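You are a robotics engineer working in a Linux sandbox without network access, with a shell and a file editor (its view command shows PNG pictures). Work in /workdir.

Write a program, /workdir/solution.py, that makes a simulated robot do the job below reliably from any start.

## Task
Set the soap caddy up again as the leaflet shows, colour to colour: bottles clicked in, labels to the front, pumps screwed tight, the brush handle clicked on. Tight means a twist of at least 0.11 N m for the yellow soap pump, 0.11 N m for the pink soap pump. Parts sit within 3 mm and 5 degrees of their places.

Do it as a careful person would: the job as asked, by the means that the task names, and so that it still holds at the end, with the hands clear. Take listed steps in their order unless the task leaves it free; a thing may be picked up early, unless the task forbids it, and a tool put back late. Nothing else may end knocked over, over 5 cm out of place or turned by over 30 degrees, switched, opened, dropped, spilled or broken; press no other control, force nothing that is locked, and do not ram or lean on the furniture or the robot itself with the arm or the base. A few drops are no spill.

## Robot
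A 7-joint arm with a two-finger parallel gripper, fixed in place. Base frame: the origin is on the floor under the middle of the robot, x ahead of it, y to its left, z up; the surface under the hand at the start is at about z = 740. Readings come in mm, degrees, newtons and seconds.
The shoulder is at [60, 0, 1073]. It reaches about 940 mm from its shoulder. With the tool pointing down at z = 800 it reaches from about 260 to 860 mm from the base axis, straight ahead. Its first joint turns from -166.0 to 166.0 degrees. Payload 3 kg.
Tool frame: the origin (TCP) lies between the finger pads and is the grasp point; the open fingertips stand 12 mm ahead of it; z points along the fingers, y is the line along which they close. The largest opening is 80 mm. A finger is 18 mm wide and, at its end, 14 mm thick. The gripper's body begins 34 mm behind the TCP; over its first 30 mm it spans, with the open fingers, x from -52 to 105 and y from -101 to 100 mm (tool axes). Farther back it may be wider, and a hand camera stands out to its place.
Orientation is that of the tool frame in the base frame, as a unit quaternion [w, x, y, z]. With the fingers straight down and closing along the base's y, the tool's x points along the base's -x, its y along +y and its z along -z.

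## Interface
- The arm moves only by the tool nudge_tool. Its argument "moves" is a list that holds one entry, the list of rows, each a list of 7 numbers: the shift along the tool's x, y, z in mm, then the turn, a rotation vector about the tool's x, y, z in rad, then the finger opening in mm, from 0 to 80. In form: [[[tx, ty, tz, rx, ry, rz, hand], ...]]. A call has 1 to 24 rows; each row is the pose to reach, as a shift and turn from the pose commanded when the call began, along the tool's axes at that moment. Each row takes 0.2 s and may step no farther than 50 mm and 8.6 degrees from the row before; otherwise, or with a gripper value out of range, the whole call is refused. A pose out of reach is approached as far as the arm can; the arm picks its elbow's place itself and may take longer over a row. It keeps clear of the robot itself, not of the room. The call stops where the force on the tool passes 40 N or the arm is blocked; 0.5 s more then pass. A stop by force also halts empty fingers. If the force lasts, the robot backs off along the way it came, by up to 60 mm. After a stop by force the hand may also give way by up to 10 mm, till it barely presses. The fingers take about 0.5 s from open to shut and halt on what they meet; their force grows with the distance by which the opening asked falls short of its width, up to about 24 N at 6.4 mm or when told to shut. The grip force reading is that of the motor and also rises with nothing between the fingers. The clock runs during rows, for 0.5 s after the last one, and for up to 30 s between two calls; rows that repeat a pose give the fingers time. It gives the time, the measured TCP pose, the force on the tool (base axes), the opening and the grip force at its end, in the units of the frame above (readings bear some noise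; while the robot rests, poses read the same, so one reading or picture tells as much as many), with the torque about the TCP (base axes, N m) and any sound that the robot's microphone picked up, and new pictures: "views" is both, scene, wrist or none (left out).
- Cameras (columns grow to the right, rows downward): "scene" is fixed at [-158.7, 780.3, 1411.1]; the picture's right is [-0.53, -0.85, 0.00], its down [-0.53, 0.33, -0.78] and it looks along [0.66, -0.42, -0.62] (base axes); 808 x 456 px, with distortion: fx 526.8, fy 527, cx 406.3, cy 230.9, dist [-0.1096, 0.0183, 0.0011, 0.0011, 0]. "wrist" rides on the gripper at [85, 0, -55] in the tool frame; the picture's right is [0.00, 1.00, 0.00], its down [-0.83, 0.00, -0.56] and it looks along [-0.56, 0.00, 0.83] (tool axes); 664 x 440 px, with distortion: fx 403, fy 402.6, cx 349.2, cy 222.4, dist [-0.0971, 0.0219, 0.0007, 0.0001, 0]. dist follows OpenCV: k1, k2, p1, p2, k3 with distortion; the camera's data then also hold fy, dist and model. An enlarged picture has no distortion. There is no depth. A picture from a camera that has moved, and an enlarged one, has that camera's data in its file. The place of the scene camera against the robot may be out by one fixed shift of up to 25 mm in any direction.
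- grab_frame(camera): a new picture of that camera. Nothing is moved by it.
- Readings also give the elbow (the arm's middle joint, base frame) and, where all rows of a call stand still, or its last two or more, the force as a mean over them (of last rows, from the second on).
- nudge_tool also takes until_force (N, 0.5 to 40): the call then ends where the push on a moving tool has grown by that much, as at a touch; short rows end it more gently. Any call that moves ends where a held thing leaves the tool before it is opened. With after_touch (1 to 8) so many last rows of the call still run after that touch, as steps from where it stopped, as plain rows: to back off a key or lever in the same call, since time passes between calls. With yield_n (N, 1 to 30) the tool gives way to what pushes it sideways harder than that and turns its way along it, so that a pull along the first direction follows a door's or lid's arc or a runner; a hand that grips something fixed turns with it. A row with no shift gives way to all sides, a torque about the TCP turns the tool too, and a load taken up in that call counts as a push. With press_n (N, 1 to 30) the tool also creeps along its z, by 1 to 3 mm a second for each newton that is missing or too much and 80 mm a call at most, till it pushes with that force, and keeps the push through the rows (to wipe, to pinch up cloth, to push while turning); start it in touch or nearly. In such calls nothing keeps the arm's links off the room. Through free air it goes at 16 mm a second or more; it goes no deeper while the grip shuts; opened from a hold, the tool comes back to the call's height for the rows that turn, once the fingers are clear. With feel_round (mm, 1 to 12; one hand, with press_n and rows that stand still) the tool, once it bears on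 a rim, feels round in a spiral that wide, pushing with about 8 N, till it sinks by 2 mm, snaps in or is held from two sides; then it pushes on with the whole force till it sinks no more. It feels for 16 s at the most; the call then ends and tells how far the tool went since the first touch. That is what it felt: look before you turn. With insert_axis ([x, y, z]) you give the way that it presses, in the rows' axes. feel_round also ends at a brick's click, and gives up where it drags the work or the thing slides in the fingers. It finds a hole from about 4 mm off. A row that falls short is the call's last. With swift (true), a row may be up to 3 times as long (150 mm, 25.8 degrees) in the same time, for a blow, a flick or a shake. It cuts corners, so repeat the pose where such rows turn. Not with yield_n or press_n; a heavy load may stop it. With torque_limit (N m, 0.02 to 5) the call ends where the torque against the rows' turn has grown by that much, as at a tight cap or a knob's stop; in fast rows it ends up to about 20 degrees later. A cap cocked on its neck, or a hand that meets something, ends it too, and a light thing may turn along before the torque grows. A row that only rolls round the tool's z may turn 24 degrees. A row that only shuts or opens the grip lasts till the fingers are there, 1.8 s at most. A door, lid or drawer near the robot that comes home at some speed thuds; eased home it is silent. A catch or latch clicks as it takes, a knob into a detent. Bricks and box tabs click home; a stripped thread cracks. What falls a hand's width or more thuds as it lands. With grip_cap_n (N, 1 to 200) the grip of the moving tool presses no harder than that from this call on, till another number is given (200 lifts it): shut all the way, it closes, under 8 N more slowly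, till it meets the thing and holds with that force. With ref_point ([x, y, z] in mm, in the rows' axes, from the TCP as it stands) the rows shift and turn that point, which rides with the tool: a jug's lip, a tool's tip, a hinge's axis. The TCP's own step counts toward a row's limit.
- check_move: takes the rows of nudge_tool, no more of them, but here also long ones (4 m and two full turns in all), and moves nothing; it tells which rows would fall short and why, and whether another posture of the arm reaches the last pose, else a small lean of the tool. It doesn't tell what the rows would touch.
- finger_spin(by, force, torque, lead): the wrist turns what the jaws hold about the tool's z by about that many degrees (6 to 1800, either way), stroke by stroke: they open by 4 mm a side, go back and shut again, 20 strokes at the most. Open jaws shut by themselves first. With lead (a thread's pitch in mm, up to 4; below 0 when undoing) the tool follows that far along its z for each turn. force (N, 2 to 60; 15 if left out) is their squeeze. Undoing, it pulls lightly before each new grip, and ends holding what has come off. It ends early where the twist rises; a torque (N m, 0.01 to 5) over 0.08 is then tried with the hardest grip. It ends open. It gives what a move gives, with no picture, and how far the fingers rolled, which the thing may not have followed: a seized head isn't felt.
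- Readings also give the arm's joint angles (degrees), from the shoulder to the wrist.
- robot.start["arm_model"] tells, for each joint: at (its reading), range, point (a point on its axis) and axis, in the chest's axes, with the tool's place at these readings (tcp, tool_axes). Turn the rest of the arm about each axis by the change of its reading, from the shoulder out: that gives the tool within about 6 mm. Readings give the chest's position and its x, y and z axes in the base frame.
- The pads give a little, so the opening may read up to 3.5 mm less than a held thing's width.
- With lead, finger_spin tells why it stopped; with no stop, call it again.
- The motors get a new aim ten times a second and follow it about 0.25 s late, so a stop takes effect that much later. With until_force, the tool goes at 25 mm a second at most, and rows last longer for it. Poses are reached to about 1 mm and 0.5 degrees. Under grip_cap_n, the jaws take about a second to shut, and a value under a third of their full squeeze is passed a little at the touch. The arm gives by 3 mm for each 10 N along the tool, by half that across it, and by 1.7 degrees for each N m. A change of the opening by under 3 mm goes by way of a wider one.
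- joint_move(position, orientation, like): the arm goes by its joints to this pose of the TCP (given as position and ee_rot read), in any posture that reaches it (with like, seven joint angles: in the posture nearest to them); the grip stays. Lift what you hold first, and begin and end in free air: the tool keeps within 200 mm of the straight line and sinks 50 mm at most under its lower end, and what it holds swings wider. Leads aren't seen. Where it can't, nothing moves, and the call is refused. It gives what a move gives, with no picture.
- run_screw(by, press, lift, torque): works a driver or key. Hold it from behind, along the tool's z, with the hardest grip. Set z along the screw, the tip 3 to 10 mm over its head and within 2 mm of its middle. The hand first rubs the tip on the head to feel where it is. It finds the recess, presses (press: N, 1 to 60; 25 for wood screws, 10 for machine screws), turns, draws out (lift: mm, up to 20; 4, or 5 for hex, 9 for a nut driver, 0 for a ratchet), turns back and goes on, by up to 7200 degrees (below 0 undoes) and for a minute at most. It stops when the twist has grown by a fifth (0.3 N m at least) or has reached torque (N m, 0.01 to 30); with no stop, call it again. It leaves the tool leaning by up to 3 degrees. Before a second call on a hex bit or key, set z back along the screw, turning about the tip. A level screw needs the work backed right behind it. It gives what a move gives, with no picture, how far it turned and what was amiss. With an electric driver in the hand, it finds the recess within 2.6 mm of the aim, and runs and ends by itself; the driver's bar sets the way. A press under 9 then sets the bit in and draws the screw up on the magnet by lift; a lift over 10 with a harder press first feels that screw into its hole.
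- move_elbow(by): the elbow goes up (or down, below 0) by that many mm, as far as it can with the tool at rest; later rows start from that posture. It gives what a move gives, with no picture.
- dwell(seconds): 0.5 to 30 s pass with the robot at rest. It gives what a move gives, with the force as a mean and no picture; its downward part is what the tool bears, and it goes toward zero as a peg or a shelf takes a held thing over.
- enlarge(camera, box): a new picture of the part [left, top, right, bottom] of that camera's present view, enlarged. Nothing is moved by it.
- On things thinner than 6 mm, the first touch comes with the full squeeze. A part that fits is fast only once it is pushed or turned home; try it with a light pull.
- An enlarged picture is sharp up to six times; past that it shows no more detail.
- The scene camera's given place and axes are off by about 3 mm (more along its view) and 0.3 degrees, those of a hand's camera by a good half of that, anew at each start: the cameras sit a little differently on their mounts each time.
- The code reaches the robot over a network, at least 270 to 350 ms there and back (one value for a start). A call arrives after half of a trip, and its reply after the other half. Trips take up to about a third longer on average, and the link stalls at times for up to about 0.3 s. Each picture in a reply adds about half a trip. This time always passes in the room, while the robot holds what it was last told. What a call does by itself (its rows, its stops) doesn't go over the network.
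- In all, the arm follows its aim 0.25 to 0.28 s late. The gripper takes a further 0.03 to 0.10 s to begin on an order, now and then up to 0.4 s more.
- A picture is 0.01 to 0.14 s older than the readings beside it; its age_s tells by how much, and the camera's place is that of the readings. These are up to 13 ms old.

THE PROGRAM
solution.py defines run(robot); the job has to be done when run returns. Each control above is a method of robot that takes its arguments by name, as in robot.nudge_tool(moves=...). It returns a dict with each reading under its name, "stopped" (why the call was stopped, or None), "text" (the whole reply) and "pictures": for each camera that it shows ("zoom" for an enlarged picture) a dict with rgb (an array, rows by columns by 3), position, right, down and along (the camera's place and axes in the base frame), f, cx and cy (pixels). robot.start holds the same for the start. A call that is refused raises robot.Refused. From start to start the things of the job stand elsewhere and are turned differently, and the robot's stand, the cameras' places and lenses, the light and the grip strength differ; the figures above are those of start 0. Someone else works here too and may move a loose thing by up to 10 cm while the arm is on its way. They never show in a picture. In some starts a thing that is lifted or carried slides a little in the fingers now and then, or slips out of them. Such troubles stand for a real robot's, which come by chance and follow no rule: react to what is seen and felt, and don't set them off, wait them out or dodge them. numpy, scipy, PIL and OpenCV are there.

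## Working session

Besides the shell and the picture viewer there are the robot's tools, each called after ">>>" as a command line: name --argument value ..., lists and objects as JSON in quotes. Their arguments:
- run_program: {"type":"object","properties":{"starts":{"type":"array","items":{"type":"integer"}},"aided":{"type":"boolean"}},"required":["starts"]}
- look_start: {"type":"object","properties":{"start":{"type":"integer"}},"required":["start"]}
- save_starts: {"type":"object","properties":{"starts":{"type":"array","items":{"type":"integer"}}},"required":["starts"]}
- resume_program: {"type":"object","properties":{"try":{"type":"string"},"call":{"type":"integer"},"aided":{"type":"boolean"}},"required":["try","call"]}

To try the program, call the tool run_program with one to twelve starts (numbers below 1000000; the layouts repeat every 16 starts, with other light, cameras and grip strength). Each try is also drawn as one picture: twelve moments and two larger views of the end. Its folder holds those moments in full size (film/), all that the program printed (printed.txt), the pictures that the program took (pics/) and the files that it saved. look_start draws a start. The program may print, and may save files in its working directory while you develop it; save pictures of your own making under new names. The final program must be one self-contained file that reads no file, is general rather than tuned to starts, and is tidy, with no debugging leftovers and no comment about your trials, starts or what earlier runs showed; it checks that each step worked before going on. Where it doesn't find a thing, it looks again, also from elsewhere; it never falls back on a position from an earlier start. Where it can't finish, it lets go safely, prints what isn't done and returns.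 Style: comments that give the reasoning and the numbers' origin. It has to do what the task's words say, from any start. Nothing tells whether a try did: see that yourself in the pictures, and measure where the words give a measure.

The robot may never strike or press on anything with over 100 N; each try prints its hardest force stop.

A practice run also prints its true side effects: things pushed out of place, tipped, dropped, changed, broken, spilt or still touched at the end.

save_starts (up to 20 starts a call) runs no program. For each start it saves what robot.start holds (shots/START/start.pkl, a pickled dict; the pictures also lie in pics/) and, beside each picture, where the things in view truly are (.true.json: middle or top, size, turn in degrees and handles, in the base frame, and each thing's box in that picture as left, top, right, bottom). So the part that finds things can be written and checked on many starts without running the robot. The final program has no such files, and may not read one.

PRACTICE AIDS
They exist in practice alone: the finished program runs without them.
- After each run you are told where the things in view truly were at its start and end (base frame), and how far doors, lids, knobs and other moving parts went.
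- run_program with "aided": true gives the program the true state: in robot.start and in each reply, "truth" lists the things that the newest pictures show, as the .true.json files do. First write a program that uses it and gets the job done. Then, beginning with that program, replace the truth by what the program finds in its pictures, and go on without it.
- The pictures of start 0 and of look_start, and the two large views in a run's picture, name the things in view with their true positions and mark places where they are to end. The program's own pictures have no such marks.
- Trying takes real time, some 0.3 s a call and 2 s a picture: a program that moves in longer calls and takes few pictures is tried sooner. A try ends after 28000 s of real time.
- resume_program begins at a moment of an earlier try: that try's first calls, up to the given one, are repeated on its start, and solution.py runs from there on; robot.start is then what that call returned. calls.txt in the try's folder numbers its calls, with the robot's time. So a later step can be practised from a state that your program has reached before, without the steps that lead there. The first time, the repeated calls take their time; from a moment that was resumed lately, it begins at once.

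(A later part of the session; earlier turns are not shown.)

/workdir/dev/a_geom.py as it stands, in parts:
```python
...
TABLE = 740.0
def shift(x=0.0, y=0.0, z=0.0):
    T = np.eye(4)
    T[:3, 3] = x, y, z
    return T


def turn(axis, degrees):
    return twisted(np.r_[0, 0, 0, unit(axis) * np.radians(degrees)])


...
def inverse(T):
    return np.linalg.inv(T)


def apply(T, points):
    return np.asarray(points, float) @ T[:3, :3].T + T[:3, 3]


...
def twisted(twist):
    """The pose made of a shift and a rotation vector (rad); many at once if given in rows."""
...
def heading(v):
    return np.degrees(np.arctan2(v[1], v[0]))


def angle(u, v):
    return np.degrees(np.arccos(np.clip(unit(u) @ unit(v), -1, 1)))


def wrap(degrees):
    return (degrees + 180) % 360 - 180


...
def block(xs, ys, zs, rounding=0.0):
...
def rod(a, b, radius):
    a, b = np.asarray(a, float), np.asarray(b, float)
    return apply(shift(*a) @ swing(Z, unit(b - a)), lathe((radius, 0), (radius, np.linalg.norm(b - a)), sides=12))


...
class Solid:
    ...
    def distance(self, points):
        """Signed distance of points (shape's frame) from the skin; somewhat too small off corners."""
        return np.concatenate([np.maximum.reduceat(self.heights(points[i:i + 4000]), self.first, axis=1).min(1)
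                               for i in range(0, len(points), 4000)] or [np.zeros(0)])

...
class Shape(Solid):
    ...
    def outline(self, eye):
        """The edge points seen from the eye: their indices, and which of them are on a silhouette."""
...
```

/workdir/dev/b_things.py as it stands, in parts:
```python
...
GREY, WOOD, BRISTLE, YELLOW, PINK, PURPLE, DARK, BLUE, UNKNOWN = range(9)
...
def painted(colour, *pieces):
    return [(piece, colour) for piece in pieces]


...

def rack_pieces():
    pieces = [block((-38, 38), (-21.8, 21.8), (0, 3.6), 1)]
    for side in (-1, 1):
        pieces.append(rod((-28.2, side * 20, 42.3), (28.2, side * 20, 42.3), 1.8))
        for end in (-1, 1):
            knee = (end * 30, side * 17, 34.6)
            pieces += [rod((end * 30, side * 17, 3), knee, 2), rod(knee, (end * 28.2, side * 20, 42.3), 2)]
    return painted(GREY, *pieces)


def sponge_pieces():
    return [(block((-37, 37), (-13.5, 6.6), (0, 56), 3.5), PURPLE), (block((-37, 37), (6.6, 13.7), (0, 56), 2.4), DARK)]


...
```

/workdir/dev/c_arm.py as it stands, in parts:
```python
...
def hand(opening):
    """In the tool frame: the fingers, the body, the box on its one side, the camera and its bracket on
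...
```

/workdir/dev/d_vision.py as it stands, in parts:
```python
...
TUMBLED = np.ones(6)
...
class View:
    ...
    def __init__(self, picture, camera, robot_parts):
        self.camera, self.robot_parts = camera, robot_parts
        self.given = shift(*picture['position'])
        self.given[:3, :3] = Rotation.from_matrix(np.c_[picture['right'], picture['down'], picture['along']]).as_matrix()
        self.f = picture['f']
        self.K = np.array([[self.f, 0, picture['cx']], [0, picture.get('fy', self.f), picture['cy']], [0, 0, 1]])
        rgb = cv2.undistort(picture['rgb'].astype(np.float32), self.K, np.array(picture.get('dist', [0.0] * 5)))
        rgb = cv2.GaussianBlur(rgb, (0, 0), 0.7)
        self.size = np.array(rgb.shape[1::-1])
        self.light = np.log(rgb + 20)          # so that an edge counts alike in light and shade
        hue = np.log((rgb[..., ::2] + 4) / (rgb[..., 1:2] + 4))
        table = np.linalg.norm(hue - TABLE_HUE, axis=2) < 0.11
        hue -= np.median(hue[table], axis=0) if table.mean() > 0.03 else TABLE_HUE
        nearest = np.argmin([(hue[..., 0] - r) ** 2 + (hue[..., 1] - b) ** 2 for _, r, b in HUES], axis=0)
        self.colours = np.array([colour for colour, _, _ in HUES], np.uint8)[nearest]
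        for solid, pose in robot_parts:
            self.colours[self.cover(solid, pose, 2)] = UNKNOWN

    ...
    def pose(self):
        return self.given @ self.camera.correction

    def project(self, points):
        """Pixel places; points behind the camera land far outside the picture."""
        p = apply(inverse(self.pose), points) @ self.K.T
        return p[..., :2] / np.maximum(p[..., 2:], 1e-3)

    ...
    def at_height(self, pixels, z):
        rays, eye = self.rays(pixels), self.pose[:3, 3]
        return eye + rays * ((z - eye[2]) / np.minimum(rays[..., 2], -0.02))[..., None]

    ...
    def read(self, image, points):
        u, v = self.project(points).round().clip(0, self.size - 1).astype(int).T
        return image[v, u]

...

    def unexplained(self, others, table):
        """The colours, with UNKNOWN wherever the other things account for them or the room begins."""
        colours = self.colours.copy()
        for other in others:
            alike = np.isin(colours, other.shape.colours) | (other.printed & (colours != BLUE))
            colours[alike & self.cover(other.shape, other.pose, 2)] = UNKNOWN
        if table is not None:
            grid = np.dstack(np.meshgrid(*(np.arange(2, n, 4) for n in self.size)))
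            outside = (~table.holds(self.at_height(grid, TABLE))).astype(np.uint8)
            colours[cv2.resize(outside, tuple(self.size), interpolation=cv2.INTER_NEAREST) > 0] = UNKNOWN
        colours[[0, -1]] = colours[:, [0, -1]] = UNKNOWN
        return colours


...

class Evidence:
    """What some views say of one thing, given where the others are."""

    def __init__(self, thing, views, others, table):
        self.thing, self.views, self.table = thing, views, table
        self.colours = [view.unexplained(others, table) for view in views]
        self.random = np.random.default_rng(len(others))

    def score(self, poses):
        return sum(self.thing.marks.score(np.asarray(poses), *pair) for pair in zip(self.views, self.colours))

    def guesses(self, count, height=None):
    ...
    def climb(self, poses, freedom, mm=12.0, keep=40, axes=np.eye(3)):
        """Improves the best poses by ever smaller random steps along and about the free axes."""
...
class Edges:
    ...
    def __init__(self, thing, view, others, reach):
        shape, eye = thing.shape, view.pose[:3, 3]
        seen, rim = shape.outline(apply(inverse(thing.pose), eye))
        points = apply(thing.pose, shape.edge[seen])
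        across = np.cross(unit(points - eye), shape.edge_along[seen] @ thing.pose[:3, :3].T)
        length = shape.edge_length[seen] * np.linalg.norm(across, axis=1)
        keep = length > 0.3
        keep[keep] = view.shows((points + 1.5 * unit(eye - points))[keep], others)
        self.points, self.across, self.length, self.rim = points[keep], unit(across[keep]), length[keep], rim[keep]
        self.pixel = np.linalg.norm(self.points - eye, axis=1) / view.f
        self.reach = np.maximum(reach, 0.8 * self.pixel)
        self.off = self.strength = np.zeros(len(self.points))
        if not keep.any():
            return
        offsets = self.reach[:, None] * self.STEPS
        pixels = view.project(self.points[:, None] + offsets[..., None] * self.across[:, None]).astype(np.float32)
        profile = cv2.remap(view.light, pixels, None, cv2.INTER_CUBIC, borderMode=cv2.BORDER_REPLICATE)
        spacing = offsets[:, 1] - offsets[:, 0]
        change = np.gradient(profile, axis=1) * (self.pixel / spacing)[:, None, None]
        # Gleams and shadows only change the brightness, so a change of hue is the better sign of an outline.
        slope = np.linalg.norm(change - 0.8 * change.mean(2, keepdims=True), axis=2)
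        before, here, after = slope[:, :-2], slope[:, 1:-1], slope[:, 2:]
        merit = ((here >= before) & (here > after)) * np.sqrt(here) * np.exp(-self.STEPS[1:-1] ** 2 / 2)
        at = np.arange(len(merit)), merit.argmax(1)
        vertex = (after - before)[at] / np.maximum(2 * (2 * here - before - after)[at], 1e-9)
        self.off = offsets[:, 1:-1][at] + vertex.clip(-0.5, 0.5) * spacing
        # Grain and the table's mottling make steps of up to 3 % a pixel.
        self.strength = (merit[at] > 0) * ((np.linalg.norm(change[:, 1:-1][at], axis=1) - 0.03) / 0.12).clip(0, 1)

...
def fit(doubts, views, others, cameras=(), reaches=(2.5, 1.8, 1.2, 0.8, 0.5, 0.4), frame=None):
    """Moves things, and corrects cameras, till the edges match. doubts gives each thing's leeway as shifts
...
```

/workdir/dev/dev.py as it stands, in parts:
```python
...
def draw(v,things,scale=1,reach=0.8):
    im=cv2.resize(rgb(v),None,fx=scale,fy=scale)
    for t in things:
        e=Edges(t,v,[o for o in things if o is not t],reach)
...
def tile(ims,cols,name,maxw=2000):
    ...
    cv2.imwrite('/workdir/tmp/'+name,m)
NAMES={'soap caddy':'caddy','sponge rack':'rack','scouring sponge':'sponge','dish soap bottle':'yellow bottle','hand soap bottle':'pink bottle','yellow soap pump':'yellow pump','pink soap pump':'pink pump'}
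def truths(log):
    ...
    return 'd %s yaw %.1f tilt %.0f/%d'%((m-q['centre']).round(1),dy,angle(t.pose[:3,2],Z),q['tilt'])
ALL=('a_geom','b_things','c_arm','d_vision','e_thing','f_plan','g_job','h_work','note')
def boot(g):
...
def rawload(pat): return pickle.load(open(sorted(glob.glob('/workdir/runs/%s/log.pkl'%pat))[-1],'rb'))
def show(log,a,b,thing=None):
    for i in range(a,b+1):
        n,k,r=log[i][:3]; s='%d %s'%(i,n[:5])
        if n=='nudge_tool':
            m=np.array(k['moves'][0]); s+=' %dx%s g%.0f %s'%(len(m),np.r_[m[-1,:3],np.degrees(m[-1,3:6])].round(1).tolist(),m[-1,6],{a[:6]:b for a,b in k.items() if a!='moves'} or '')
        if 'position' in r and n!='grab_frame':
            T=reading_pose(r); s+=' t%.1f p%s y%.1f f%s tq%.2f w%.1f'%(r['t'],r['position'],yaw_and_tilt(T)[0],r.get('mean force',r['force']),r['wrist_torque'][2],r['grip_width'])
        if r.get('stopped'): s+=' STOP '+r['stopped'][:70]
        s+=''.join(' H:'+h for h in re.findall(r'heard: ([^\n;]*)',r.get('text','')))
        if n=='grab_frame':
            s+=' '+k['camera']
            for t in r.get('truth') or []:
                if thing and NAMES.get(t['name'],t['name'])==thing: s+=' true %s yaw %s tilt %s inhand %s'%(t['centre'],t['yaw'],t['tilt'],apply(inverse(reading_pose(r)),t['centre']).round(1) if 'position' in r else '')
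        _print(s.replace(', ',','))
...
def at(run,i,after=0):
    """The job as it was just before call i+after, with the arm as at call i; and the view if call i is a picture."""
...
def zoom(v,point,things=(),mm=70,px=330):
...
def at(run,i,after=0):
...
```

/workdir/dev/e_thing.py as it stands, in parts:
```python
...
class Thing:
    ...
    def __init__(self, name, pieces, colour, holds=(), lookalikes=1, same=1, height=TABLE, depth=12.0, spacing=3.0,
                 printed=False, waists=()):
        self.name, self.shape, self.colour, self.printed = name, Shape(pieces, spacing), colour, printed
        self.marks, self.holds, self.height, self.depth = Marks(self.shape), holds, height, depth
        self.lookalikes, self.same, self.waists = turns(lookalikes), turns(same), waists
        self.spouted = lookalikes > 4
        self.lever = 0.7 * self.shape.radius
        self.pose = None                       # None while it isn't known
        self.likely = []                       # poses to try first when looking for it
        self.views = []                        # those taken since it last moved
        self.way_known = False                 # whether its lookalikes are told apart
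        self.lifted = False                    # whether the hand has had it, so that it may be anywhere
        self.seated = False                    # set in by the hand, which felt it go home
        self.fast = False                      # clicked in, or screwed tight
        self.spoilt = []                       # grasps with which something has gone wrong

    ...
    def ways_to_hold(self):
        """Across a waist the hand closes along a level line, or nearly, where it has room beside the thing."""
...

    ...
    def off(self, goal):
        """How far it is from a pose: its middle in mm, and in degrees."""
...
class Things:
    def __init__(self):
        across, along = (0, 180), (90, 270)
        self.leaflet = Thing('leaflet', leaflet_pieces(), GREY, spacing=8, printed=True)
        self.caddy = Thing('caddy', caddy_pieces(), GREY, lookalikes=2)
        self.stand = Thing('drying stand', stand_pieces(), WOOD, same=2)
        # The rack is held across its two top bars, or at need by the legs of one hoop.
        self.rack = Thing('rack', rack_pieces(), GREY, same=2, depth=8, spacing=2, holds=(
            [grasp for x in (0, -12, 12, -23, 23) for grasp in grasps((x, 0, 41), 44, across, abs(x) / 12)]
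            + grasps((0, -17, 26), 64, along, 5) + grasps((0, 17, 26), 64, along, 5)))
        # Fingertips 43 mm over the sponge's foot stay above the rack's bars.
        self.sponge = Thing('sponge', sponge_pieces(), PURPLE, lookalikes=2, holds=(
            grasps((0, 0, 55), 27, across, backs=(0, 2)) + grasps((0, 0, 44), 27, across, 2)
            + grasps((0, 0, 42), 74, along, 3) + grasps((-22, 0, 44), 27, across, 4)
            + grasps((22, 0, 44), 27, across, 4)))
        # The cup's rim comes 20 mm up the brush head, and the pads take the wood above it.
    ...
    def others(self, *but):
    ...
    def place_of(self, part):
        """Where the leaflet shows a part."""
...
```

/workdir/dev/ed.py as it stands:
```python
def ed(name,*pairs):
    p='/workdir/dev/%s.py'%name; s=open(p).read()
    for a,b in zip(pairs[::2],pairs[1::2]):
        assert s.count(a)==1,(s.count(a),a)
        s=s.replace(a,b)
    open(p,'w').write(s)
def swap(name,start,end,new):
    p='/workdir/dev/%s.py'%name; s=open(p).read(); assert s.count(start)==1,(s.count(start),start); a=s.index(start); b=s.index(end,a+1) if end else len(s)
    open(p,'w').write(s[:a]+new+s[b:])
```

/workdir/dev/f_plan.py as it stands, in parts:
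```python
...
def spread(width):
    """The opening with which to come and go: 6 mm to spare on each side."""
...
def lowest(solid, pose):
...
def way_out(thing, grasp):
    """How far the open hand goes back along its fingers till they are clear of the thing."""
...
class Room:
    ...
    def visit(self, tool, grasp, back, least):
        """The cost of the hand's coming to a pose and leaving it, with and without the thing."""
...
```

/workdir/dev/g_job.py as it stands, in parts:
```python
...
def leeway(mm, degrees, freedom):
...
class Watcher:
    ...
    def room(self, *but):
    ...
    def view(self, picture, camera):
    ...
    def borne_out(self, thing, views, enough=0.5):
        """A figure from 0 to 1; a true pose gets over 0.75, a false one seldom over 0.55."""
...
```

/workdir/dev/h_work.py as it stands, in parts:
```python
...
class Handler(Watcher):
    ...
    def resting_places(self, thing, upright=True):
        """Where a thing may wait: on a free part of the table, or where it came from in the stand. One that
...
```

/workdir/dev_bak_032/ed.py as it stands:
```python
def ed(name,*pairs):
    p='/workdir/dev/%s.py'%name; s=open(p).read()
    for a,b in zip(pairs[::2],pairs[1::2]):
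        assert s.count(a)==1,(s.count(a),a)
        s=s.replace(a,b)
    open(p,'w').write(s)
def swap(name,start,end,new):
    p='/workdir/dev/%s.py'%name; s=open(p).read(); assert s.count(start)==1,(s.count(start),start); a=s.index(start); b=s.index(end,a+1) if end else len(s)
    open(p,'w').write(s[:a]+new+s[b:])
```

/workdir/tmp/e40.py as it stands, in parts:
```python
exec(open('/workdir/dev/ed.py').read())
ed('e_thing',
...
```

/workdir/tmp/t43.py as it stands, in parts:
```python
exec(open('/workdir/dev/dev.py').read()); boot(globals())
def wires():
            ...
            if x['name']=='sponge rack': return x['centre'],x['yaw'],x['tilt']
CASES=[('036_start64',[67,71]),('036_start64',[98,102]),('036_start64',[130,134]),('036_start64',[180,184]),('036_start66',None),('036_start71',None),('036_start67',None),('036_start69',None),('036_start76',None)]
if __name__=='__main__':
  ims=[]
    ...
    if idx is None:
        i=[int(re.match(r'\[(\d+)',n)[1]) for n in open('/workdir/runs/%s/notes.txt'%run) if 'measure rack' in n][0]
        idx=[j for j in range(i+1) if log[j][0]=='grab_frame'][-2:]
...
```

```bash
cd /workdir; export OMP_NUM_THREADS=1 OPENBLAS_NUM_THREADS=1; cp -r dev dev_bak_036; cat > tmp/e41.py <<'EOF'
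exec(open('/workdir/dev/ed.py').read())
swap('b_things','def rack_pieces():','def sponge_pieces():','''def rack_wires():
    """The ends of its four legs and two bars, and of its plate's edges."""
    wires, edges = [], []
    for side in (-1, 1):
        wires.append([(-28.2, side * 20, 42.3), (28.2, side * 20, 42.3)])
        for end in (-1, 1):
            knee = (end * 30, side * 17, 34.6)
            wires += [[(end * 30, side * 17, 3), knee], [knee, (end * 28.2, side * 20, 42.3)]]
        edges += [[(-38, side * 21.8, 2), (38, side * 21.8, 2)], [(side * 38, -21.8, 2), (side * 38, 21.8, 2)]]
    return np.array(wires + edges)


def rack_pieces():
    return painted(GREY, block((-38, 38), (-21.8, 21.8), (0, 3.6), 1), *(rod(a, b, 1.9) for a, b in rack_wires()[:10]))


''')
ed('d_vision',
'''        self.camera, self.robot_parts = camera, robot_parts
''','''        self.camera, self.robot_parts, self.masks = camera, robot_parts, {}
''',
'''    def unexplained(self, others, table):
''','''    def known_edges(self, others):
        """The pixels within a millimetre of an edge of the other grey things."""
        grey = [other for other in others if other.colour == GREY]
        key = b''.join(pose.tobytes() for pose in [self.pose] + [other.pose for other in grey])
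        if key not in self.masks:
            mask, eye = np.zeros(self.size[::-1], np.uint8), self.pose[:3, 3]
            for other in grey:
                shape, seen = other.shape, other.shape.outline(apply(inverse(other.pose), eye))[0]
                half = shape.edge_along[seen] * shape.edge_length[seen, None] / 2
                ends = self.project(apply(other.pose, np.stack([shape.edge[seen] - half, shape.edge[seen] + half], 1)))
                width = max(3, int(2 * self.f / np.linalg.norm(other.middle - eye)))
                cv2.polylines(mask, list(ends.clip(-999, 9999).round().astype(np.int32)), False, 1, width)
            self.masks = {key: mask > 0}
        return self.masks[key]

    def streaks(self, others):
        """For each pixel, a complex number of size up to 1 where an unknown edge runs, with twice the angle of
        the edge's normal. It is blurred till the two edges of a wire run together."""
        grey = self.light.mean(2)
        slope = (cv2.Sobel(grey, cv2.CV_32F, 1, 0) + 1j * cv2.Sobel(grey, cv2.CV_32F, 0, 1)) / 8
        streaks = np.exp(2j * np.angle(slope)) * ((np.abs(slope) - 0.01) / 0.04).clip(0, 1)
        streaks[self.known_edges(others) | (self.colours == UNKNOWN)] = 0
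        blur = 1.3 * self.f / np.linalg.norm(self.at_height(self.size / 2, TABLE + 30) - self.pose[:3, 3])
        return cv2.GaussianBlur(np.dstack([streaks.real, streaks.imag]), (0, 0), blur) @ [1, 1j]

    def unexplained(self, others, table):
''',
'''class Evidence:
''','''def wire_score(wires, poses, view, streaks):
    """How well edges in a view run along the wires, each probed at 10 points: about 1 for a true pose."""
    ends = view.project(np.einsum('nij,wej->newi', poses[:, :3, :3], wires) + poses[:, None, None, :3, 3])
    run = ends[:, 1] - ends[:, 0]
    pixels = ends[:, 0, :, None] + run[:, :, None] * np.linspace(0.05, 0.95, 10)[:, None]
    u, v = np.moveaxis((pixels + 0.5).clip(0, view.size - 1).astype(int), -1, 0)
    run = run @ [1, -1j]
    return -3 * (streaks[v, u].mean(2) * run ** 2 / (np.abs(run) + 1e-6)).real.sum(1) / (np.abs(run).sum(1) + 1e-6)


class Evidence:
''',
'''        self.random = np.random.default_rng(len(others))

    def score(self, poses):
        return sum(self.thing.marks.score(np.asarray(poses), *pair) for pair in zip(self.views, self.colours))
''','''        self.streaks = [view.streaks(others) for view in views if thing.wiry]
        self.random = np.random.default_rng(len(others))

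    def score(self, poses):
        return sum(self.thing.marks.score(poses, *pair) for pair in zip(self.views, self.colours)) \\
            + sum(wire_score(self.thing.wires, poses, *pair) for pair in zip(self.views, self.streaks))
''',
'''        keep = length > 0.3
''','''        keep = length > 0.3
        if thing.wiry:                         # the tray's rim looks just like the rack's plate
            keep &= ~view.read(view.known_edges(others), points)
''')
ed('e_thing',
'''                 printed=False, waists=()):
''','''                 printed=False, waists=(), wires=()):
''',
'''        self.spouted = lookalikes > 4
''','''        self.spouted, self.wires, self.wiry = lookalikes > 4, wires, len(wires) > 0
''',
'''same=2, depth=8, spacing=2, holds=(''','''same=2, depth=8, spacing=2, wires=rack_wires(), holds=(''')
EOF
python tmp/e41.py; cat > tmp/t44.py <<'EOF'
exec(open('/workdir/dev/dev.py').read()); boot(globals())
def truth_at(log,i):
    for j in range(i,0,-1):
        for x in log[j][2].get('truth') or []:
            if x['name']=='sponge rack': return x['centre'],x['yaw'],x['tilt']
CASES=[('036_start64',[67,71]),('036_start64',[98,102]),('036_start64',[130,134]),('036_start64',[180,184]),('036_start66',None),('036_start71',None),('036_start67',None),('036_start69',None),('036_start76',None)]
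def getviews(run,idx):
    log=rawload(run)
    if idx is None:
        i=[int(re.match(r'\[(\d+)',n)[1]) for n in open('/workdir/runs/%s/notes.txt'%run) if 'measure rack' in n][0]
        idx=[j for j in range(i+1) if log[j][0]=='grab_frame'][-2:]
    views=[]
    for i in idx:
        while log[i][0]!='grab_frame' or log[i][1]['camera']!='wrist': i-=1
        J,v=at(run,i); views.append(v)
    return J,views,truth_at(log,i)
if __name__=='__main__':
  ims=[]
  for run,idx in CASES:
    J,views,tr=getviews(run,idx)
    t=J.things.rack; P=J.things.place_of(t); others=J.things.others(t); t0=time.time()
    t.pose=P; fit({t:leeway(1.5,2,TUMBLED)},views,others); s='%s %s nominal q %.2f off %s |'%(run,tr,J.borne_out(t,views),np.round(t.off(P),1))
    ev=Evidence(t,views,others,J.table); r=ev.random
    for k in range(6):
        tw=r.normal(size=(1000,6))*leeway(6,10,TUMBLED); tw[:,2]=abs(tw[:,2])
        if k>3: tw[:,5]=r.uniform(0,np.pi,1000); tw[:,:3]*=2.5
        t.pose,sc=ev.climb(P@twisted(tw),TUMBLED,5,30)
        fit({t:leeway(2,4,TUMBLED)},views,others,reaches=(1.8,1.2,.8,.5,.4))
        s+=' %.0f/%.0f° s%.2f q%.2f;'%(np.linalg.norm(t.middle-tr[0]),angle(t.pose[:3,2],Z),ev.score(t.pose[None])[0],J.borne_out(t,views))
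    _print(s.replace('.0,',','),'%.1fs'%(time.time()-t0))
EOF
python tmp/t44.py | cut -c4-260
```

```text
_start64 ([590, 399, 781.0], -144, 11) nominal q 0.76 off [3.2 1. ] | 3/2° s2.11 q0.80; 3/4° s2.20 q0.78; 3/3° s2.19 q0.83; 3/3° s2.10 q0.80; 2/5° s2.16 q0.83; 3/5° s2.19 q0.81; 2.7s
_start64 ([590, 399, 781.0], -148, 11) nominal q 0.78 off [2.4 2.7] | 2/2° s2.43 q0.82; 2/2° s2.33 q0.84; 2/2° s2.41 q0.83; 2/2° s2.40 q0.84; 2/2° s2.41 q0.85; 2/2° s2.42 q0.84; 2.3s
_start64 ([608, 405, 792.0], -6, 23) nominal q 0.55 off [1.3 2.5] | 37/19° s1.77 q0.63; 35/18° s1.71 q0.64; 36/20° s1.77 q0.64; 36/19° s1.77 q0.65; 35/18° s1.66 q0.66; 35/17° s1.82 q0.64; 2.7s
_start64 ([608, 405, 792.0], -6, 23) nominal q 0.55 off [1.2 1.7] | 34/10° s1.26 q0.60; 35/12° s1.21 q0.60; 34/10° s1.27 q0.57; 35/13° s1.19 q0.46; 35/9° s1.21 q0.53; 1/23° s2.59 q0.90; 2.4s
_start66 ([469, 231, 781.0], -147, 11) nominal q 0.80 off [2.8 1.3] | 2/12° s2.45 q0.94; 2/12° s2.43 q0.94; 2/12° s2.43 q0.93; 2/12° s2.44 q0.94; 2/12° s2.45 q0.95; 2/12° s2.44 q0.95; 2.8s
_start71 ([502, 321, 785.0], -26, 0) nominal q 0.79 off [1.5 3.1] | 1/1° s2.39 q0.89; 3/3° s2.46 q0.81; 4/6° s2.40 q0.87; 4/4° s2.44 q0.84; 3/1° s2.42 q0.89; 1/2° s2.38 q0.91; 2.9s
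_start67 ([388, 308, 785.0], -150, 0) nominal q 0.59 off [0.7 2.8] | 1/1° s2.84 q0.91; 1/1° s2.81 q0.92; 1/1° s2.83 q0.91; 1/1° s2.84 q0.91; 1/1° s2.83 q0.92; 1/1° s2.81 q0.91; 2.7s
_start69 ([407, 331, 781.0], 25, 11) nominal q 0.80 off [1.5 1.9] | 1/11° s2.51 q0.91; 1/11° s2.52 q0.89; 1/11° s2.52 q0.92; 1/11° s2.52 q0.89; 1/11° s2.52 q0.90; 1/11° s2.50 q0.91; 2.3s
_start76 ([554, 421, 781.0], 93, 6) nominal q 0.84 off [1.6 1.2] | 1/6° s2.82 q0.96; 1/6° s2.79 q0.96; 1/6° s2.81 q0.96; 1/6° s2.79 q0.96; 1/6° s2.78 q0.96; 1/7° s2.80 q0.96; 2.4s
```

```bash
cd /workdir; export OMP_NUM_THREADS=1 OPENBLAS_NUM_THREADS=1; cat > tmp/t45.py <<'EOF'
__name__='x'; exec(open('/workdir/tmp/t44.py').read())
ims=[]
for run,idx in CASES[:3]:
    J,views,tr=getviews(run,idx); t=J.things.rack; others=J.things.others(t); ev=Evidence(t,views,others,J.table); best=(0,)
    for a in range(0,360,45):
        R=turn(Z,tr[1])@turn([np.cos(np.radians(a)),np.sin(np.radians(a)),0],tr[2]); t.pose=shift(*(tr[0]-apply(R,t.shape.middle)))@R
        fit({t:leeway(2,4,TUMBLED)},views,others); q=J.borne_out(t,views)
        if q>best[0]: best=q,t.pose,a
    t.pose=best[1]; _print(run,best[0],best[2],t.middle,angle(t.pose[:3,2],Z),ev.score(t.pose[None]),[wire_score(t.wires,t.pose[None],*p) for p in zip(views,ev.streaks)])
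    for v,z in zip(views,ev.streaks):
        ims.append(zoom(v,t.middle,[t],mm=60,px=330)); L=v.light; v.light=np.log(20+np.dstack([np.abs(z)*300]*3)); ims.append(zoom(v,t.middle,[],mm=60,px=330)); v.light=L
tile(ims,4,'a.png')
EOF
python tmp/t45.py | cut -c4-260
```

```text
_start64 0.8986668155817098 180 [589.17 398.18 781.01] 11.01718521100072 [2.04] [array([1.05]), array([0.99])]
_start64 0.8668337977610315 180 [588.97 398.9  781.1 ] 10.223423350113048 [2.03] [array([1.03]), array([1.])]
_start64 0.6497763888506305 315 [607.14 404.3  791.94] 23.35490748563884 [1.17] [array([0.01]), array([1.19])]
```

View /workdir/tmp/a.png

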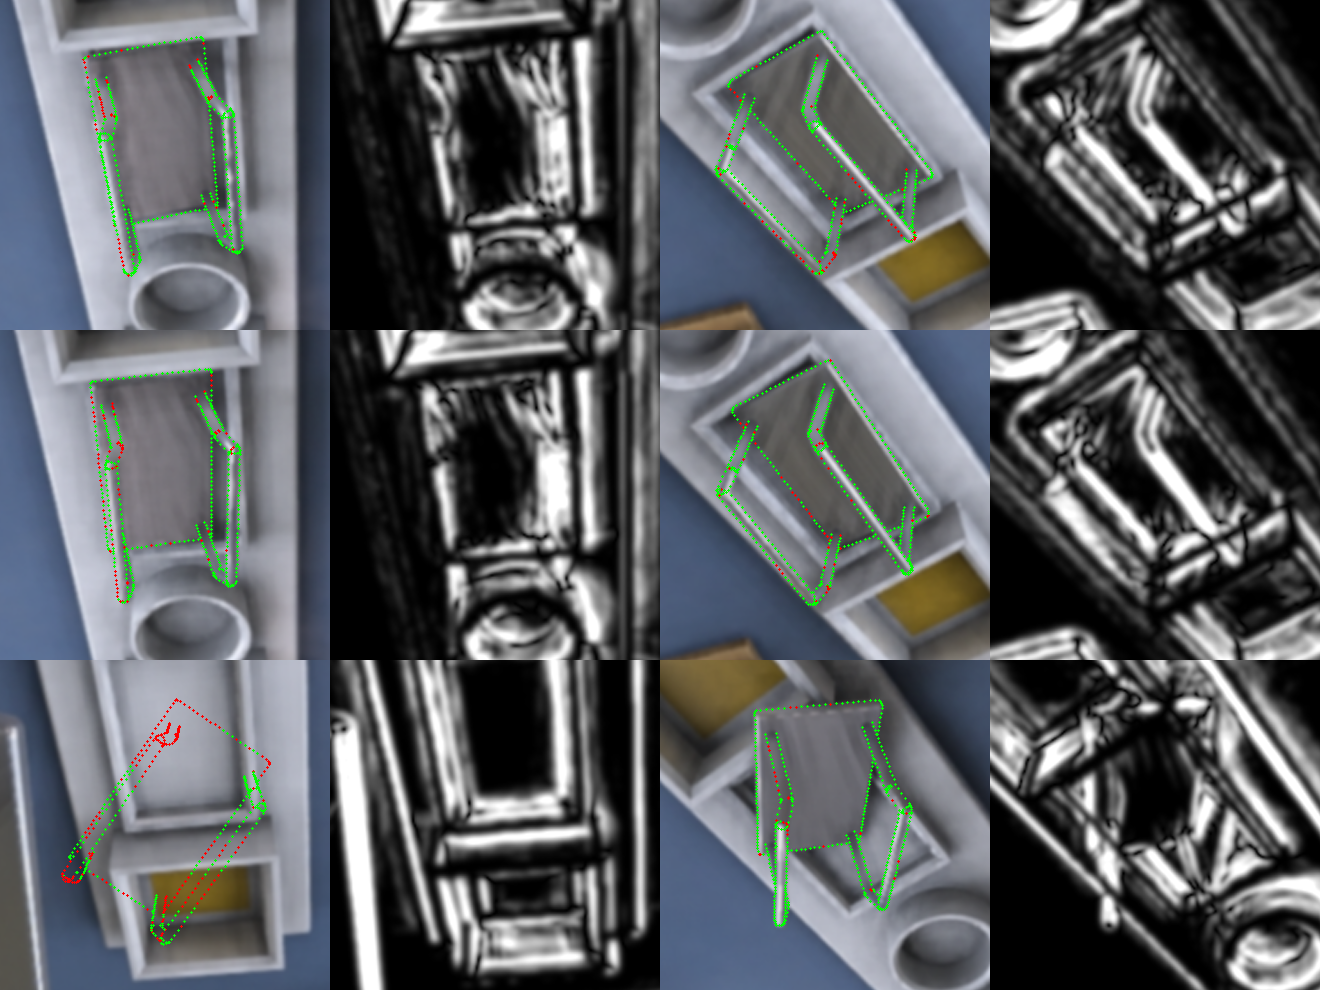

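```bash
cd /workdir; export OMP_NUM_THREADS=1 OPENBLAS_NUM_THREADS=1; grep -n -A40 "LET FALL" runs/036_start67/notes.txt | grep -v -E "first|way yellow" | cut -c1-150 | head -32; grep -h "seat rack" runs/03[2-5]*/notes.txt | awk '{print $5}' | sort -n | tr '\n' ' '; echo;  grep -h "seat sponge" runs/03[2-5]*/notes.txt | awk '{print $5}' | sort -n | tr '\n' ' '; echo; grep -h "seat brush head" runs/03[2-5]*/notes.txt | awk '{print $6}' | sort -n | tr '\n' ' '
```

```text
67:[232] PRINT yellow pump on its bottle: LET FALL at 0.50
68-[234] done yellow pump on its bottle False
70-[244] done yellow pump found True
71-[244] aside yellow pump [np.float64(2.482730321276606)] [580.95, 74.89, 759.55] 34
73-[256] in hand yellow pump 0.77 [-0.6, -0.39, 0.45, 0.03, 0.57, 0.13]
75-[261] in hand yellow pump 0.74 [-0.64, 0.34, 0.59, 0.0, -0.07, 0.02]
76-[266] PRINT yellow pump on its bottle: there is no way yet to take the yellow pump to its place
77-[269] done yellow pump on its bottle False
78-[269] aside yellow pump [np.float64(1.1455031801126843)] [623.23, -5.41, 759.94] 34
80-[281] in hand yellow pump 0.58 [-1.79, 0.58, 1.36, 0.01, -0.37, -0.04]
82-[286] in hand yellow pump 0.53 [-1.23, -0.19, 0.61, 0.06, -0.29, -0.11]
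83-[291] PRINT yellow pump on its bottle: there is no way yet to take the yellow pump to its place
84-[294] done yellow pump on its bottle False
85-[294] aside yellow pump [np.float64(2.7243006421057916)] [581.32, 74.89, 759.58] 34
86-[300] PRINT yellow pump on its bottle: the yellow pump has shifted
87-[301] done yellow pump on its bottle False
88-[301] aside yellow pump [np.float64(2.677085776897867)] [540.83, 74.9, 759.45] 34
90-[313] in hand yellow pump 0.61 [-0.55, 0.57, 0.54, -0.04, -0.91, 0.03]
92-[318] in hand yellow pump 0.56 [-1.35, -0.09, 0.85, 0.04, 0.24, -0.1]
93-[323] PRINT yellow pump on its bottle: there is no way yet to take the yellow pump to its place
94-[326] done yellow pump on its bottle False
95-[326] aside yellow pump [np.float64(3.2572508367440194)] [498.34, 154.86, 759.87] 34
97-[339] in hand yellow pump 0.87 [-1.22, 0.13, 0.83, -0.06, 1.01, -0.11]
99-[344] in hand yellow pump 0.84 [-0.44, -0.04, 0.48, -0.04, 0.21, -0.07]
100-[349] PRINT yellow pump on its bottle: there is no way yet to take the yellow pump to its place
101-[352] done yellow pump on its bottle False
102-[352] aside yellow pump [np.float64(4.020513317958384)] [581.01, 74.91, 759.86] 6
104-[365] in hand yellow pump 0.69 [1.87, 0.97, 0.24, -0.01, 0.68, -0.04]
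106-[370] in hand yellow pump 0.64 [0.2, -0.43, 0.2, -0.0, 0.13, -0.12]
107-[375] PRINT yellow pump on its bottle: there is no way yet to take the yellow pump to its place
-4.97 -4.97 -2.65 -2.65 -2.17 -2.17 -2.10 -2.10 -2.07 -2.07 -2.04 -2.04 -2.01 -2.01 -1.69 -1.69 -1.62 -1.62 -1.57 -1.57 -1.15 -1.15 -1.09 -1.09 -0.96 -0.96 -0.91 -0.91 -0.87 -0.87 -0.81 -0.81 -0.67 -0.67 -0.49 -0.49 -0.48 -0.48 -0.28 -0.28 -0.23 -0.23 -0.11 -0.11 0.19 0.19 0.27 0.27 0.74 0.74 0.84 0.84 1.68 1.68 
-2.06 -2.06 -2.05 -2.05 -1.80 -1.80 -1.63 -1.63 -1.52 -1.52 -1.18 -1.18 -1.04 -1.04 -1.01 -1.01 -1.00 -1.00 -0.97 -0.97 -0.93 -0.93 -0.86 -0.86 -0.85 -0.85 -0.85 -0.85 -0.81 -0.81 -0.66 -0.66 -0.55 -0.55 -0.40 -0.40 -0.24 -0.24 -0.23 -0.23 -0.17 -0.17 -0.08 -0.08 0.00 0.00 0.08 0.08 0.19 0.19 0.97 0.97 1.47 1.47 1.93 1.93 2.52 6.01 6.98 
-0.47 -0.47 -0.42 -0.42 -0.32 -0.32 -0.23 -0.23 -0.19 -0.19 0.06 0.06 0.07 0.07 0.07 0.07 0.17 0.17 0.23 0.23 0.25 0.25 0.29 0.29 0.29 0.29 0.30 0.30 0.42 0.42 0.43 0.43 0.46 0.46 0.49 0.49 0.65 0.65 0.70 0.70 0.77 0.77 0.81 0.81 0.85 0.85 0.89 0.89 0.94 0.94 1.22 1.22 1.31 1.31 1.53 11.35 14.41 15.22 15.30 17.10 
```

```bash
cd /workdir; export OMP_NUM_THREADS=1 OPENBLAS_NUM_THREADS=1; cat > tmp/t46.py <<'EOF'
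exec(open('/workdir/dev/dev.py').read()); boot(globals())
run='036_start67'; ims=[]
for i in (244,266,291,349):
    J,v=at(run,i,after=1); t=J.by['yellow pump']; room=J.room(t)
    ims.append(zoom(v,t.middle,[t],mm=70,px=380))
    _print(i,'up in pump frame',t.pose[2,:3],'axis heading rel',wrap(heading(t.pose[:3,2])-heading(t.middle-J.kinematics.shoulder)), 'low',lowest(t.shape,t.pose))
    holds=[g for g in t.ways_to_hold() if (t.pose@g.pose)[2,2]<-0.4 and g.pose[2,2]<-0.09]
    a=[g for g in holds if lowest(hand(spread(g.width)),t.pose@g.pose)>TABLE+2]
    reach,post=room.reach([t.pose@g.pose for g in a]); b=[g for g,r in zip(a,reach) if r<np.inf]
    c=[g for g in b if hand(g.width+7).distance(apply(inverse(g.pose),t.shape.cloud)).min()>=2.5]
    d=[g for g in c if room.visit(t.pose@g.pose,g,way_out(t,g),2.0)<np.inf]
    _print('  ',len(holds),len(a),len(b),len(c),len(d),sorted({(g.width,round(angle(-g.pose[:3,2],Z))) for g in d})[:30])
    goals=J.resting_places(t,True); n=[0,0]
    for g in sorted(d,key=lambda g:angle(-g.pose[:3,2],Z))[:20]:
        r,q=room.reach(np.asarray(goals)@g.pose); n[0]+=(r<np.inf).sum()
        n[1]+=sum(room.visit(G@g.pose,g,way_out(t,g),0.5)<np.inf for G,x in zip(goals,r) if x<np.inf)
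    _print('   goals',len(goals),n)
tile(ims,4,'a.png')
EOF
python tmp/t46.py
```

```text
244 up in pump frame [ 0.95  0.27 -0.16] axis heading rel 128.172584012448 low 740.6166001703978
   948 262 152 106 68 [(6, 69), (6, 84), (34, 84)]
   goals 24 [np.int64(120), 0]
266 up in pump frame [ 0.95  0.25 -0.18] axis heading rel 120.11032574851288 low 740.1555660964343
   798 160 119 70 60 [(6, 55), (6, 70), (34, 45), (34, 55), (34, 58), (34, 70), (34, 80)]
   goals 24 [np.int64(144), 0]
291 up in pump frame [ 0.98  0.13 -0.16] axis heading rel 119.77232226222844 low 739.6794294953388
   960 241 212 161 161 [(6, 54), (6, 69), (6, 84), (34, 54), (34, 69), (34, 70), (34, 80), (34, 84)]
   goals 24 [np.int64(147), 0]
349 up in pump frame [ 0.95  0.25 -0.18] axis heading rel 119.69147419955061 low 740.0253603744754
   798 156 105 57 56 [(6, 55), (6, 70), (34, 55), (34, 58), (34, 70), (34, 80)]
   goals 24 [np.int64(146), 0]
```

View /workdir/tmp/a.png

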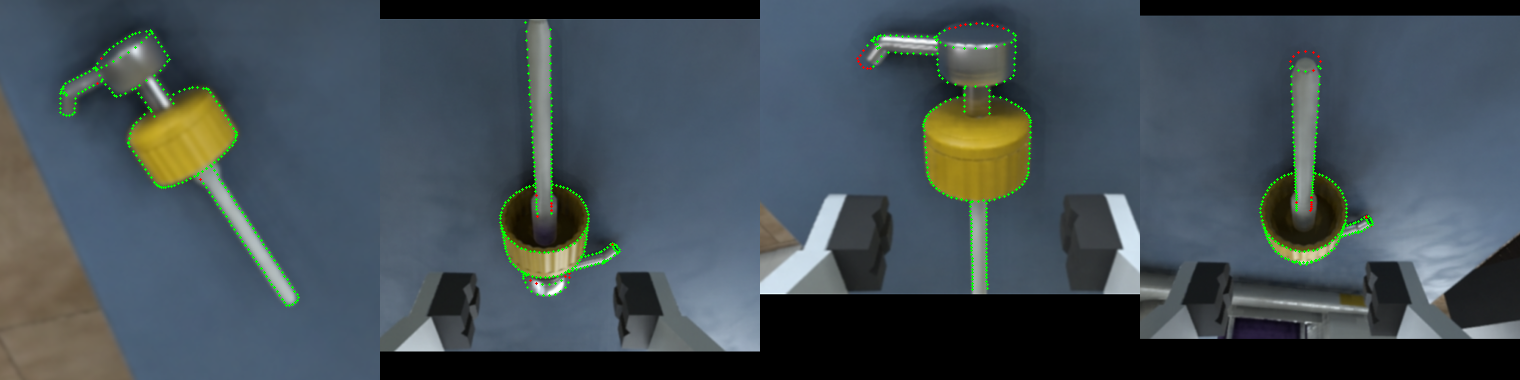

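```bash
cd /workdir; export OMP_NUM_THREADS=1 OPENBLAS_NUM_THREADS=1; grep -A22 "handle clicked in place: LET FALL" runs/036_start69/notes.txt | cut -c1-150; cat > tmp/t47.py <<'EOF'
exec(open('/workdir/dev/dev.py').read()); boot(globals())
run='036_start69'; log=rawload(run); notes=open('/workdir/runs/%s/notes.txt'%run).read().split('\n')
i0=[int(re.match(r'\[(\d+)',n)[1]) for n in notes if 'handle clicked in place: LET' in n][0]
show(log,i0-3,i0+1); ims=[]
idx=[i for i in range(i0-8,len(log)) if log[i][0]=='grab_frame' and log[i][1]['camera']=='wrist']
for i in idx[:4]+idx[-2:]:
    J,v=at(run,i,after=1 if i<len(log)-1 else 0); t=J.things.handle; im=draw(v,[t] if t.pose is not None else []); cv2.putText(im,str(i),(5,20),0,.7,(255,255,255),2); ims.append(im)
tile(ims,3,'a.png',1700)
EOF
python tmp/t47.py | cut -c1-170
```

```text
[608] PRINT brush handle clicked in place: LET FALL at 0.20
[613] first 0.85
[613] in hand brush handle 0.85 [0.65, 0.08, 0.56, -0.03, 1.87, 0.01]
[616] seat brush handle high 82.89 [0.57, 1.3] [-0.5, 0.6, 3.5] []
[617] first 0.86
[617] in hand brush handle 0.86 [-0.43, -0.17, 0.24, -0.06, 0.57, 0.0]
[617] seat brush handle high 82.67 [0.2, 0.9] [-0.5, 0.6, 3.5] []
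[618] seat brush handle high 81.27 [1.54, 2.14] [-2.3, -0.5, 8.4] []
[620] first 0.88
[620] in hand brush handle 0.88 [-0.42, 0.09, 0.16, 0.05, 0.42, -0.0]
[623] seat brush handle high 80.96 [0.3, 0.02] [-0.3, -0.4, 2.7] []
[624] first 0.88
[624] in hand brush handle 0.88 [-0.1, -0.06, -0.07, 0.16, 0.42, -0.01]
[624] seat brush handle high 81.04 [0.01, -0.63] [-0.3, -0.4, 2.7] []
[625] seat brush handle high 80.14 [1.28, 0.48] [0.3, 1.4, 5.8] []
[627] first 0.86
[627] in hand brush handle 0.86 [-0.4, 0.11, -0.05, 0.0, -0.11, 0.0]
[630] seat brush handle high 80.25 [0.29, -0.09] [0.7, 0.5, 2.1] []
[631] first 0.83
[631] in hand brush handle 0.83 [-0.08, 0.03, -0.06, -0.04, 0.2, 0.0]
[631] seat brush handle high 80.31 [0.03, -0.18] [0.7, 0.5, 2.1] []
[632] seat brush handle high 7.30 [-4.81, -10.27] [-0.8, -0.4, 0.1] []
[633] PRINT putting the brush handle back: the brush handle does not go into its place
605 check
606 nudge 4x[28.1,64.0,-1.0,-0.2,-0.2,-6.8] g0  t1395.9 p[575.1,168.3,928.3] y46.1 f[-0.5,1.3,0.0] tq0.01 w23.9
607 nudge 1x[0.0,0.0,0.0,0.0,0.0,0.0] g36  t1397.1 p[575.4,168.2,928.4] y45.9 f[-0.3,-0.11,-0.17] tq0.02 w36.0
608 nudge 1x[0.0,0.0,0.0,0.0,0.0,0.0] g0  t1398.5 p[575.5,168.2,928.3] y45.9 f[-0.15,-0.02,-0.27] tq0.04 w23.4
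609 nudge 2x[0.4,-0.1,-12.0,0.1,0.1,0.0] g0  t1399.8 p[575.1,168.2,940.2] y45.9 f[-0.4,-1.0,-0.3] tq0.00 w23.4
```

View /workdir/tmp/a.png

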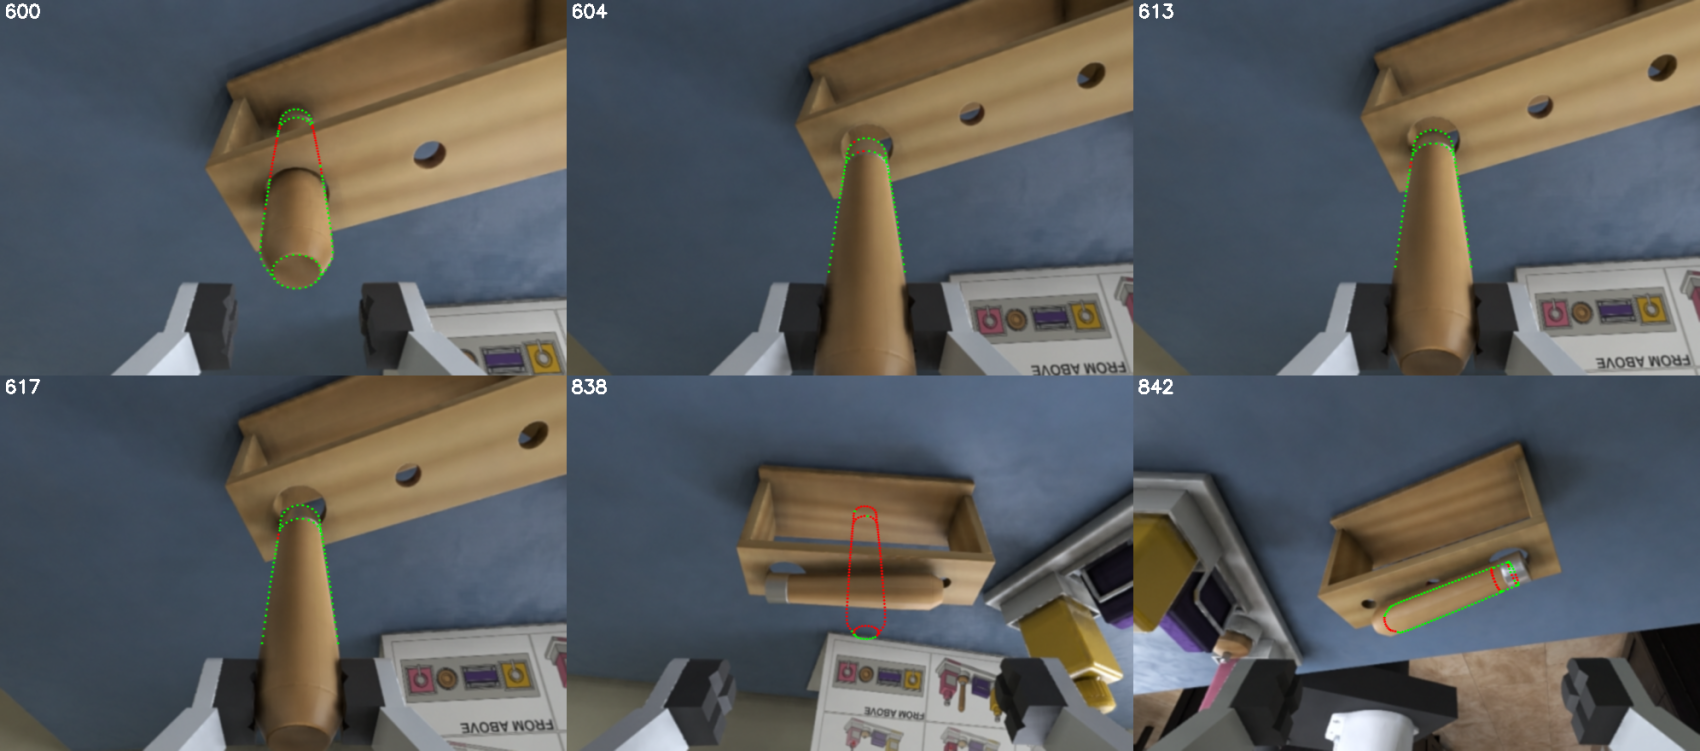

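```bash
cd /workdir; export OMP_NUM_THREADS=1 OPENBLAS_NUM_THREADS=1; cat > tmp/t48.py <<'EOF'
exec(open('/workdir/dev/dev.py').read()); boot(globals())
for run in '025_start0 032_start4 033_start42 034_start49 034_start52 036_start66'.split():
    log=rawload(run); g=None; prev=80
    for i,(n,k,r) in enumerate(log):
        if n=='nudge_tool':
            w=k['moves'][0][-1][6]
            if w==0 and prev>0: g=(i,np.array(r['position']),r['t'],r['grip_width'])
            prev=w
            if r.get('stopped') and 'left the tool' in r['stopped']:
                d=np.array(r['position'])-g[1]; _print(run,i,'calls after',i-g[0],'dt %.1f'%(r['t']-g[2]),'w',g[3],'xy %.0f z %.0f'%(np.hypot(*d[:2]),d[2]),len(k['moves'][0]),r['stopped'][:18],np.round(k['moves'][0][-1][:3]))
EOF
python tmp/t48.py; cat tmp/t33.py | head -30
```

```text
025_start0 62 calls after 5 dt 6.5 w 42.5 xy 158 z 36 12 stopped in row 11: [159.  92.  -0.]
025_start0 1121 calls after 1 dt 3.2 w 24.4 xy 1 z 72 14 stopped in row 12: [ -1.   0. -84.]
032_start4 105 calls after 5 dt 7.1 w 40.7 xy 235 z 50 11 stopped in row 11: [227. -73.  -1.]
033_start42 179 calls after 5 dt 5.2 w 40.6 xy 1 z 50 4 stopped in row 2:  [-22.  72.   0.]
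033_start42 261 calls after 6 dt 9.0 w 54.0 xy 165 z 70 8 stopped in row 8:  [ 52. 156.   1.]
034_start49 195 calls after 4 dt 5.6 w 53.8 xy 1 z 135 6 stopped in row 6:  [  -1.   -0. -122.]
034_start52 125 calls after 4 dt 5.0 w 40.8 xy 1 z 49 2 stopped in row 2:  [  1.   1. -37.]
034_start52 203 calls after 4 dt 5.1 w 54.0 xy 2 z 72 3 stopped in row 3:  [ -0.  -0. -59.]
036_start66 172 calls after 5 dt 8.0 w 54.1 xy 263 z 75 14 stopped in row 13: [275.  89. -49.]
036_start66 225 calls after 5 dt 6.7 w 53.9 xy 1 z 72 3 stopped in row 3:  [ -0.  -0. -59.]
exec(open('/workdir/dev/dev.py').read()); boot(globals()); _ECHO=False
res=collections.defaultdict(list)
for d in sys.argv[2:]:
    run=os.path.basename(d); log=rawload(run); st=pickle.load(open(d+'/states.pkl','rb')); prev=None
    for i in range(30,len(log)-1):
        h=st[i]['held']
        if not h: prev=None
        if not(h and log[i][0]=='grab_frame' and h in truths([log[i]]) and re.search(sys.argv[1],h)): continue
        J,v=at(run,i); J.look=lambda:v; t=J.held
        if prev is None: prev=shift(y=-(J.in_hand@J.grasp.pose)[1,3])@J.in_hand
        J.in_hand=prev; t.pose=J.arm.pose@prev
        try: J.look_in_hand()
        except Trouble: continue
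        prev=J.in_hand
        q=truths([log[i]])[h]; m=apply(t.pose,[0,-10,-11]) if 'pump' in h else t.middle
        e=np.linalg.norm(m-q['centre']); de=abs(angle(t.pose[:3,2],Z)-q['tilt']); Q=float(_NOTES[-1].split('in hand')[1].split()[len(h.split())])
        res[h.split()[-1]].append((Q,e,de))
        if e>3.5 or de>3.5 or Q<0.72: _print(run,i,h,Q,err(t,truths([log[i]])))
for k,a in res.items(): a=np.array(a); _print(k,len(a),'Q',np.percentile(a[:,0],[0,10,50]),'err',np.percentile(a[:,1],[50,90,100]),'tilt',np.percentile(a[:,2],[50,90,100]))
```

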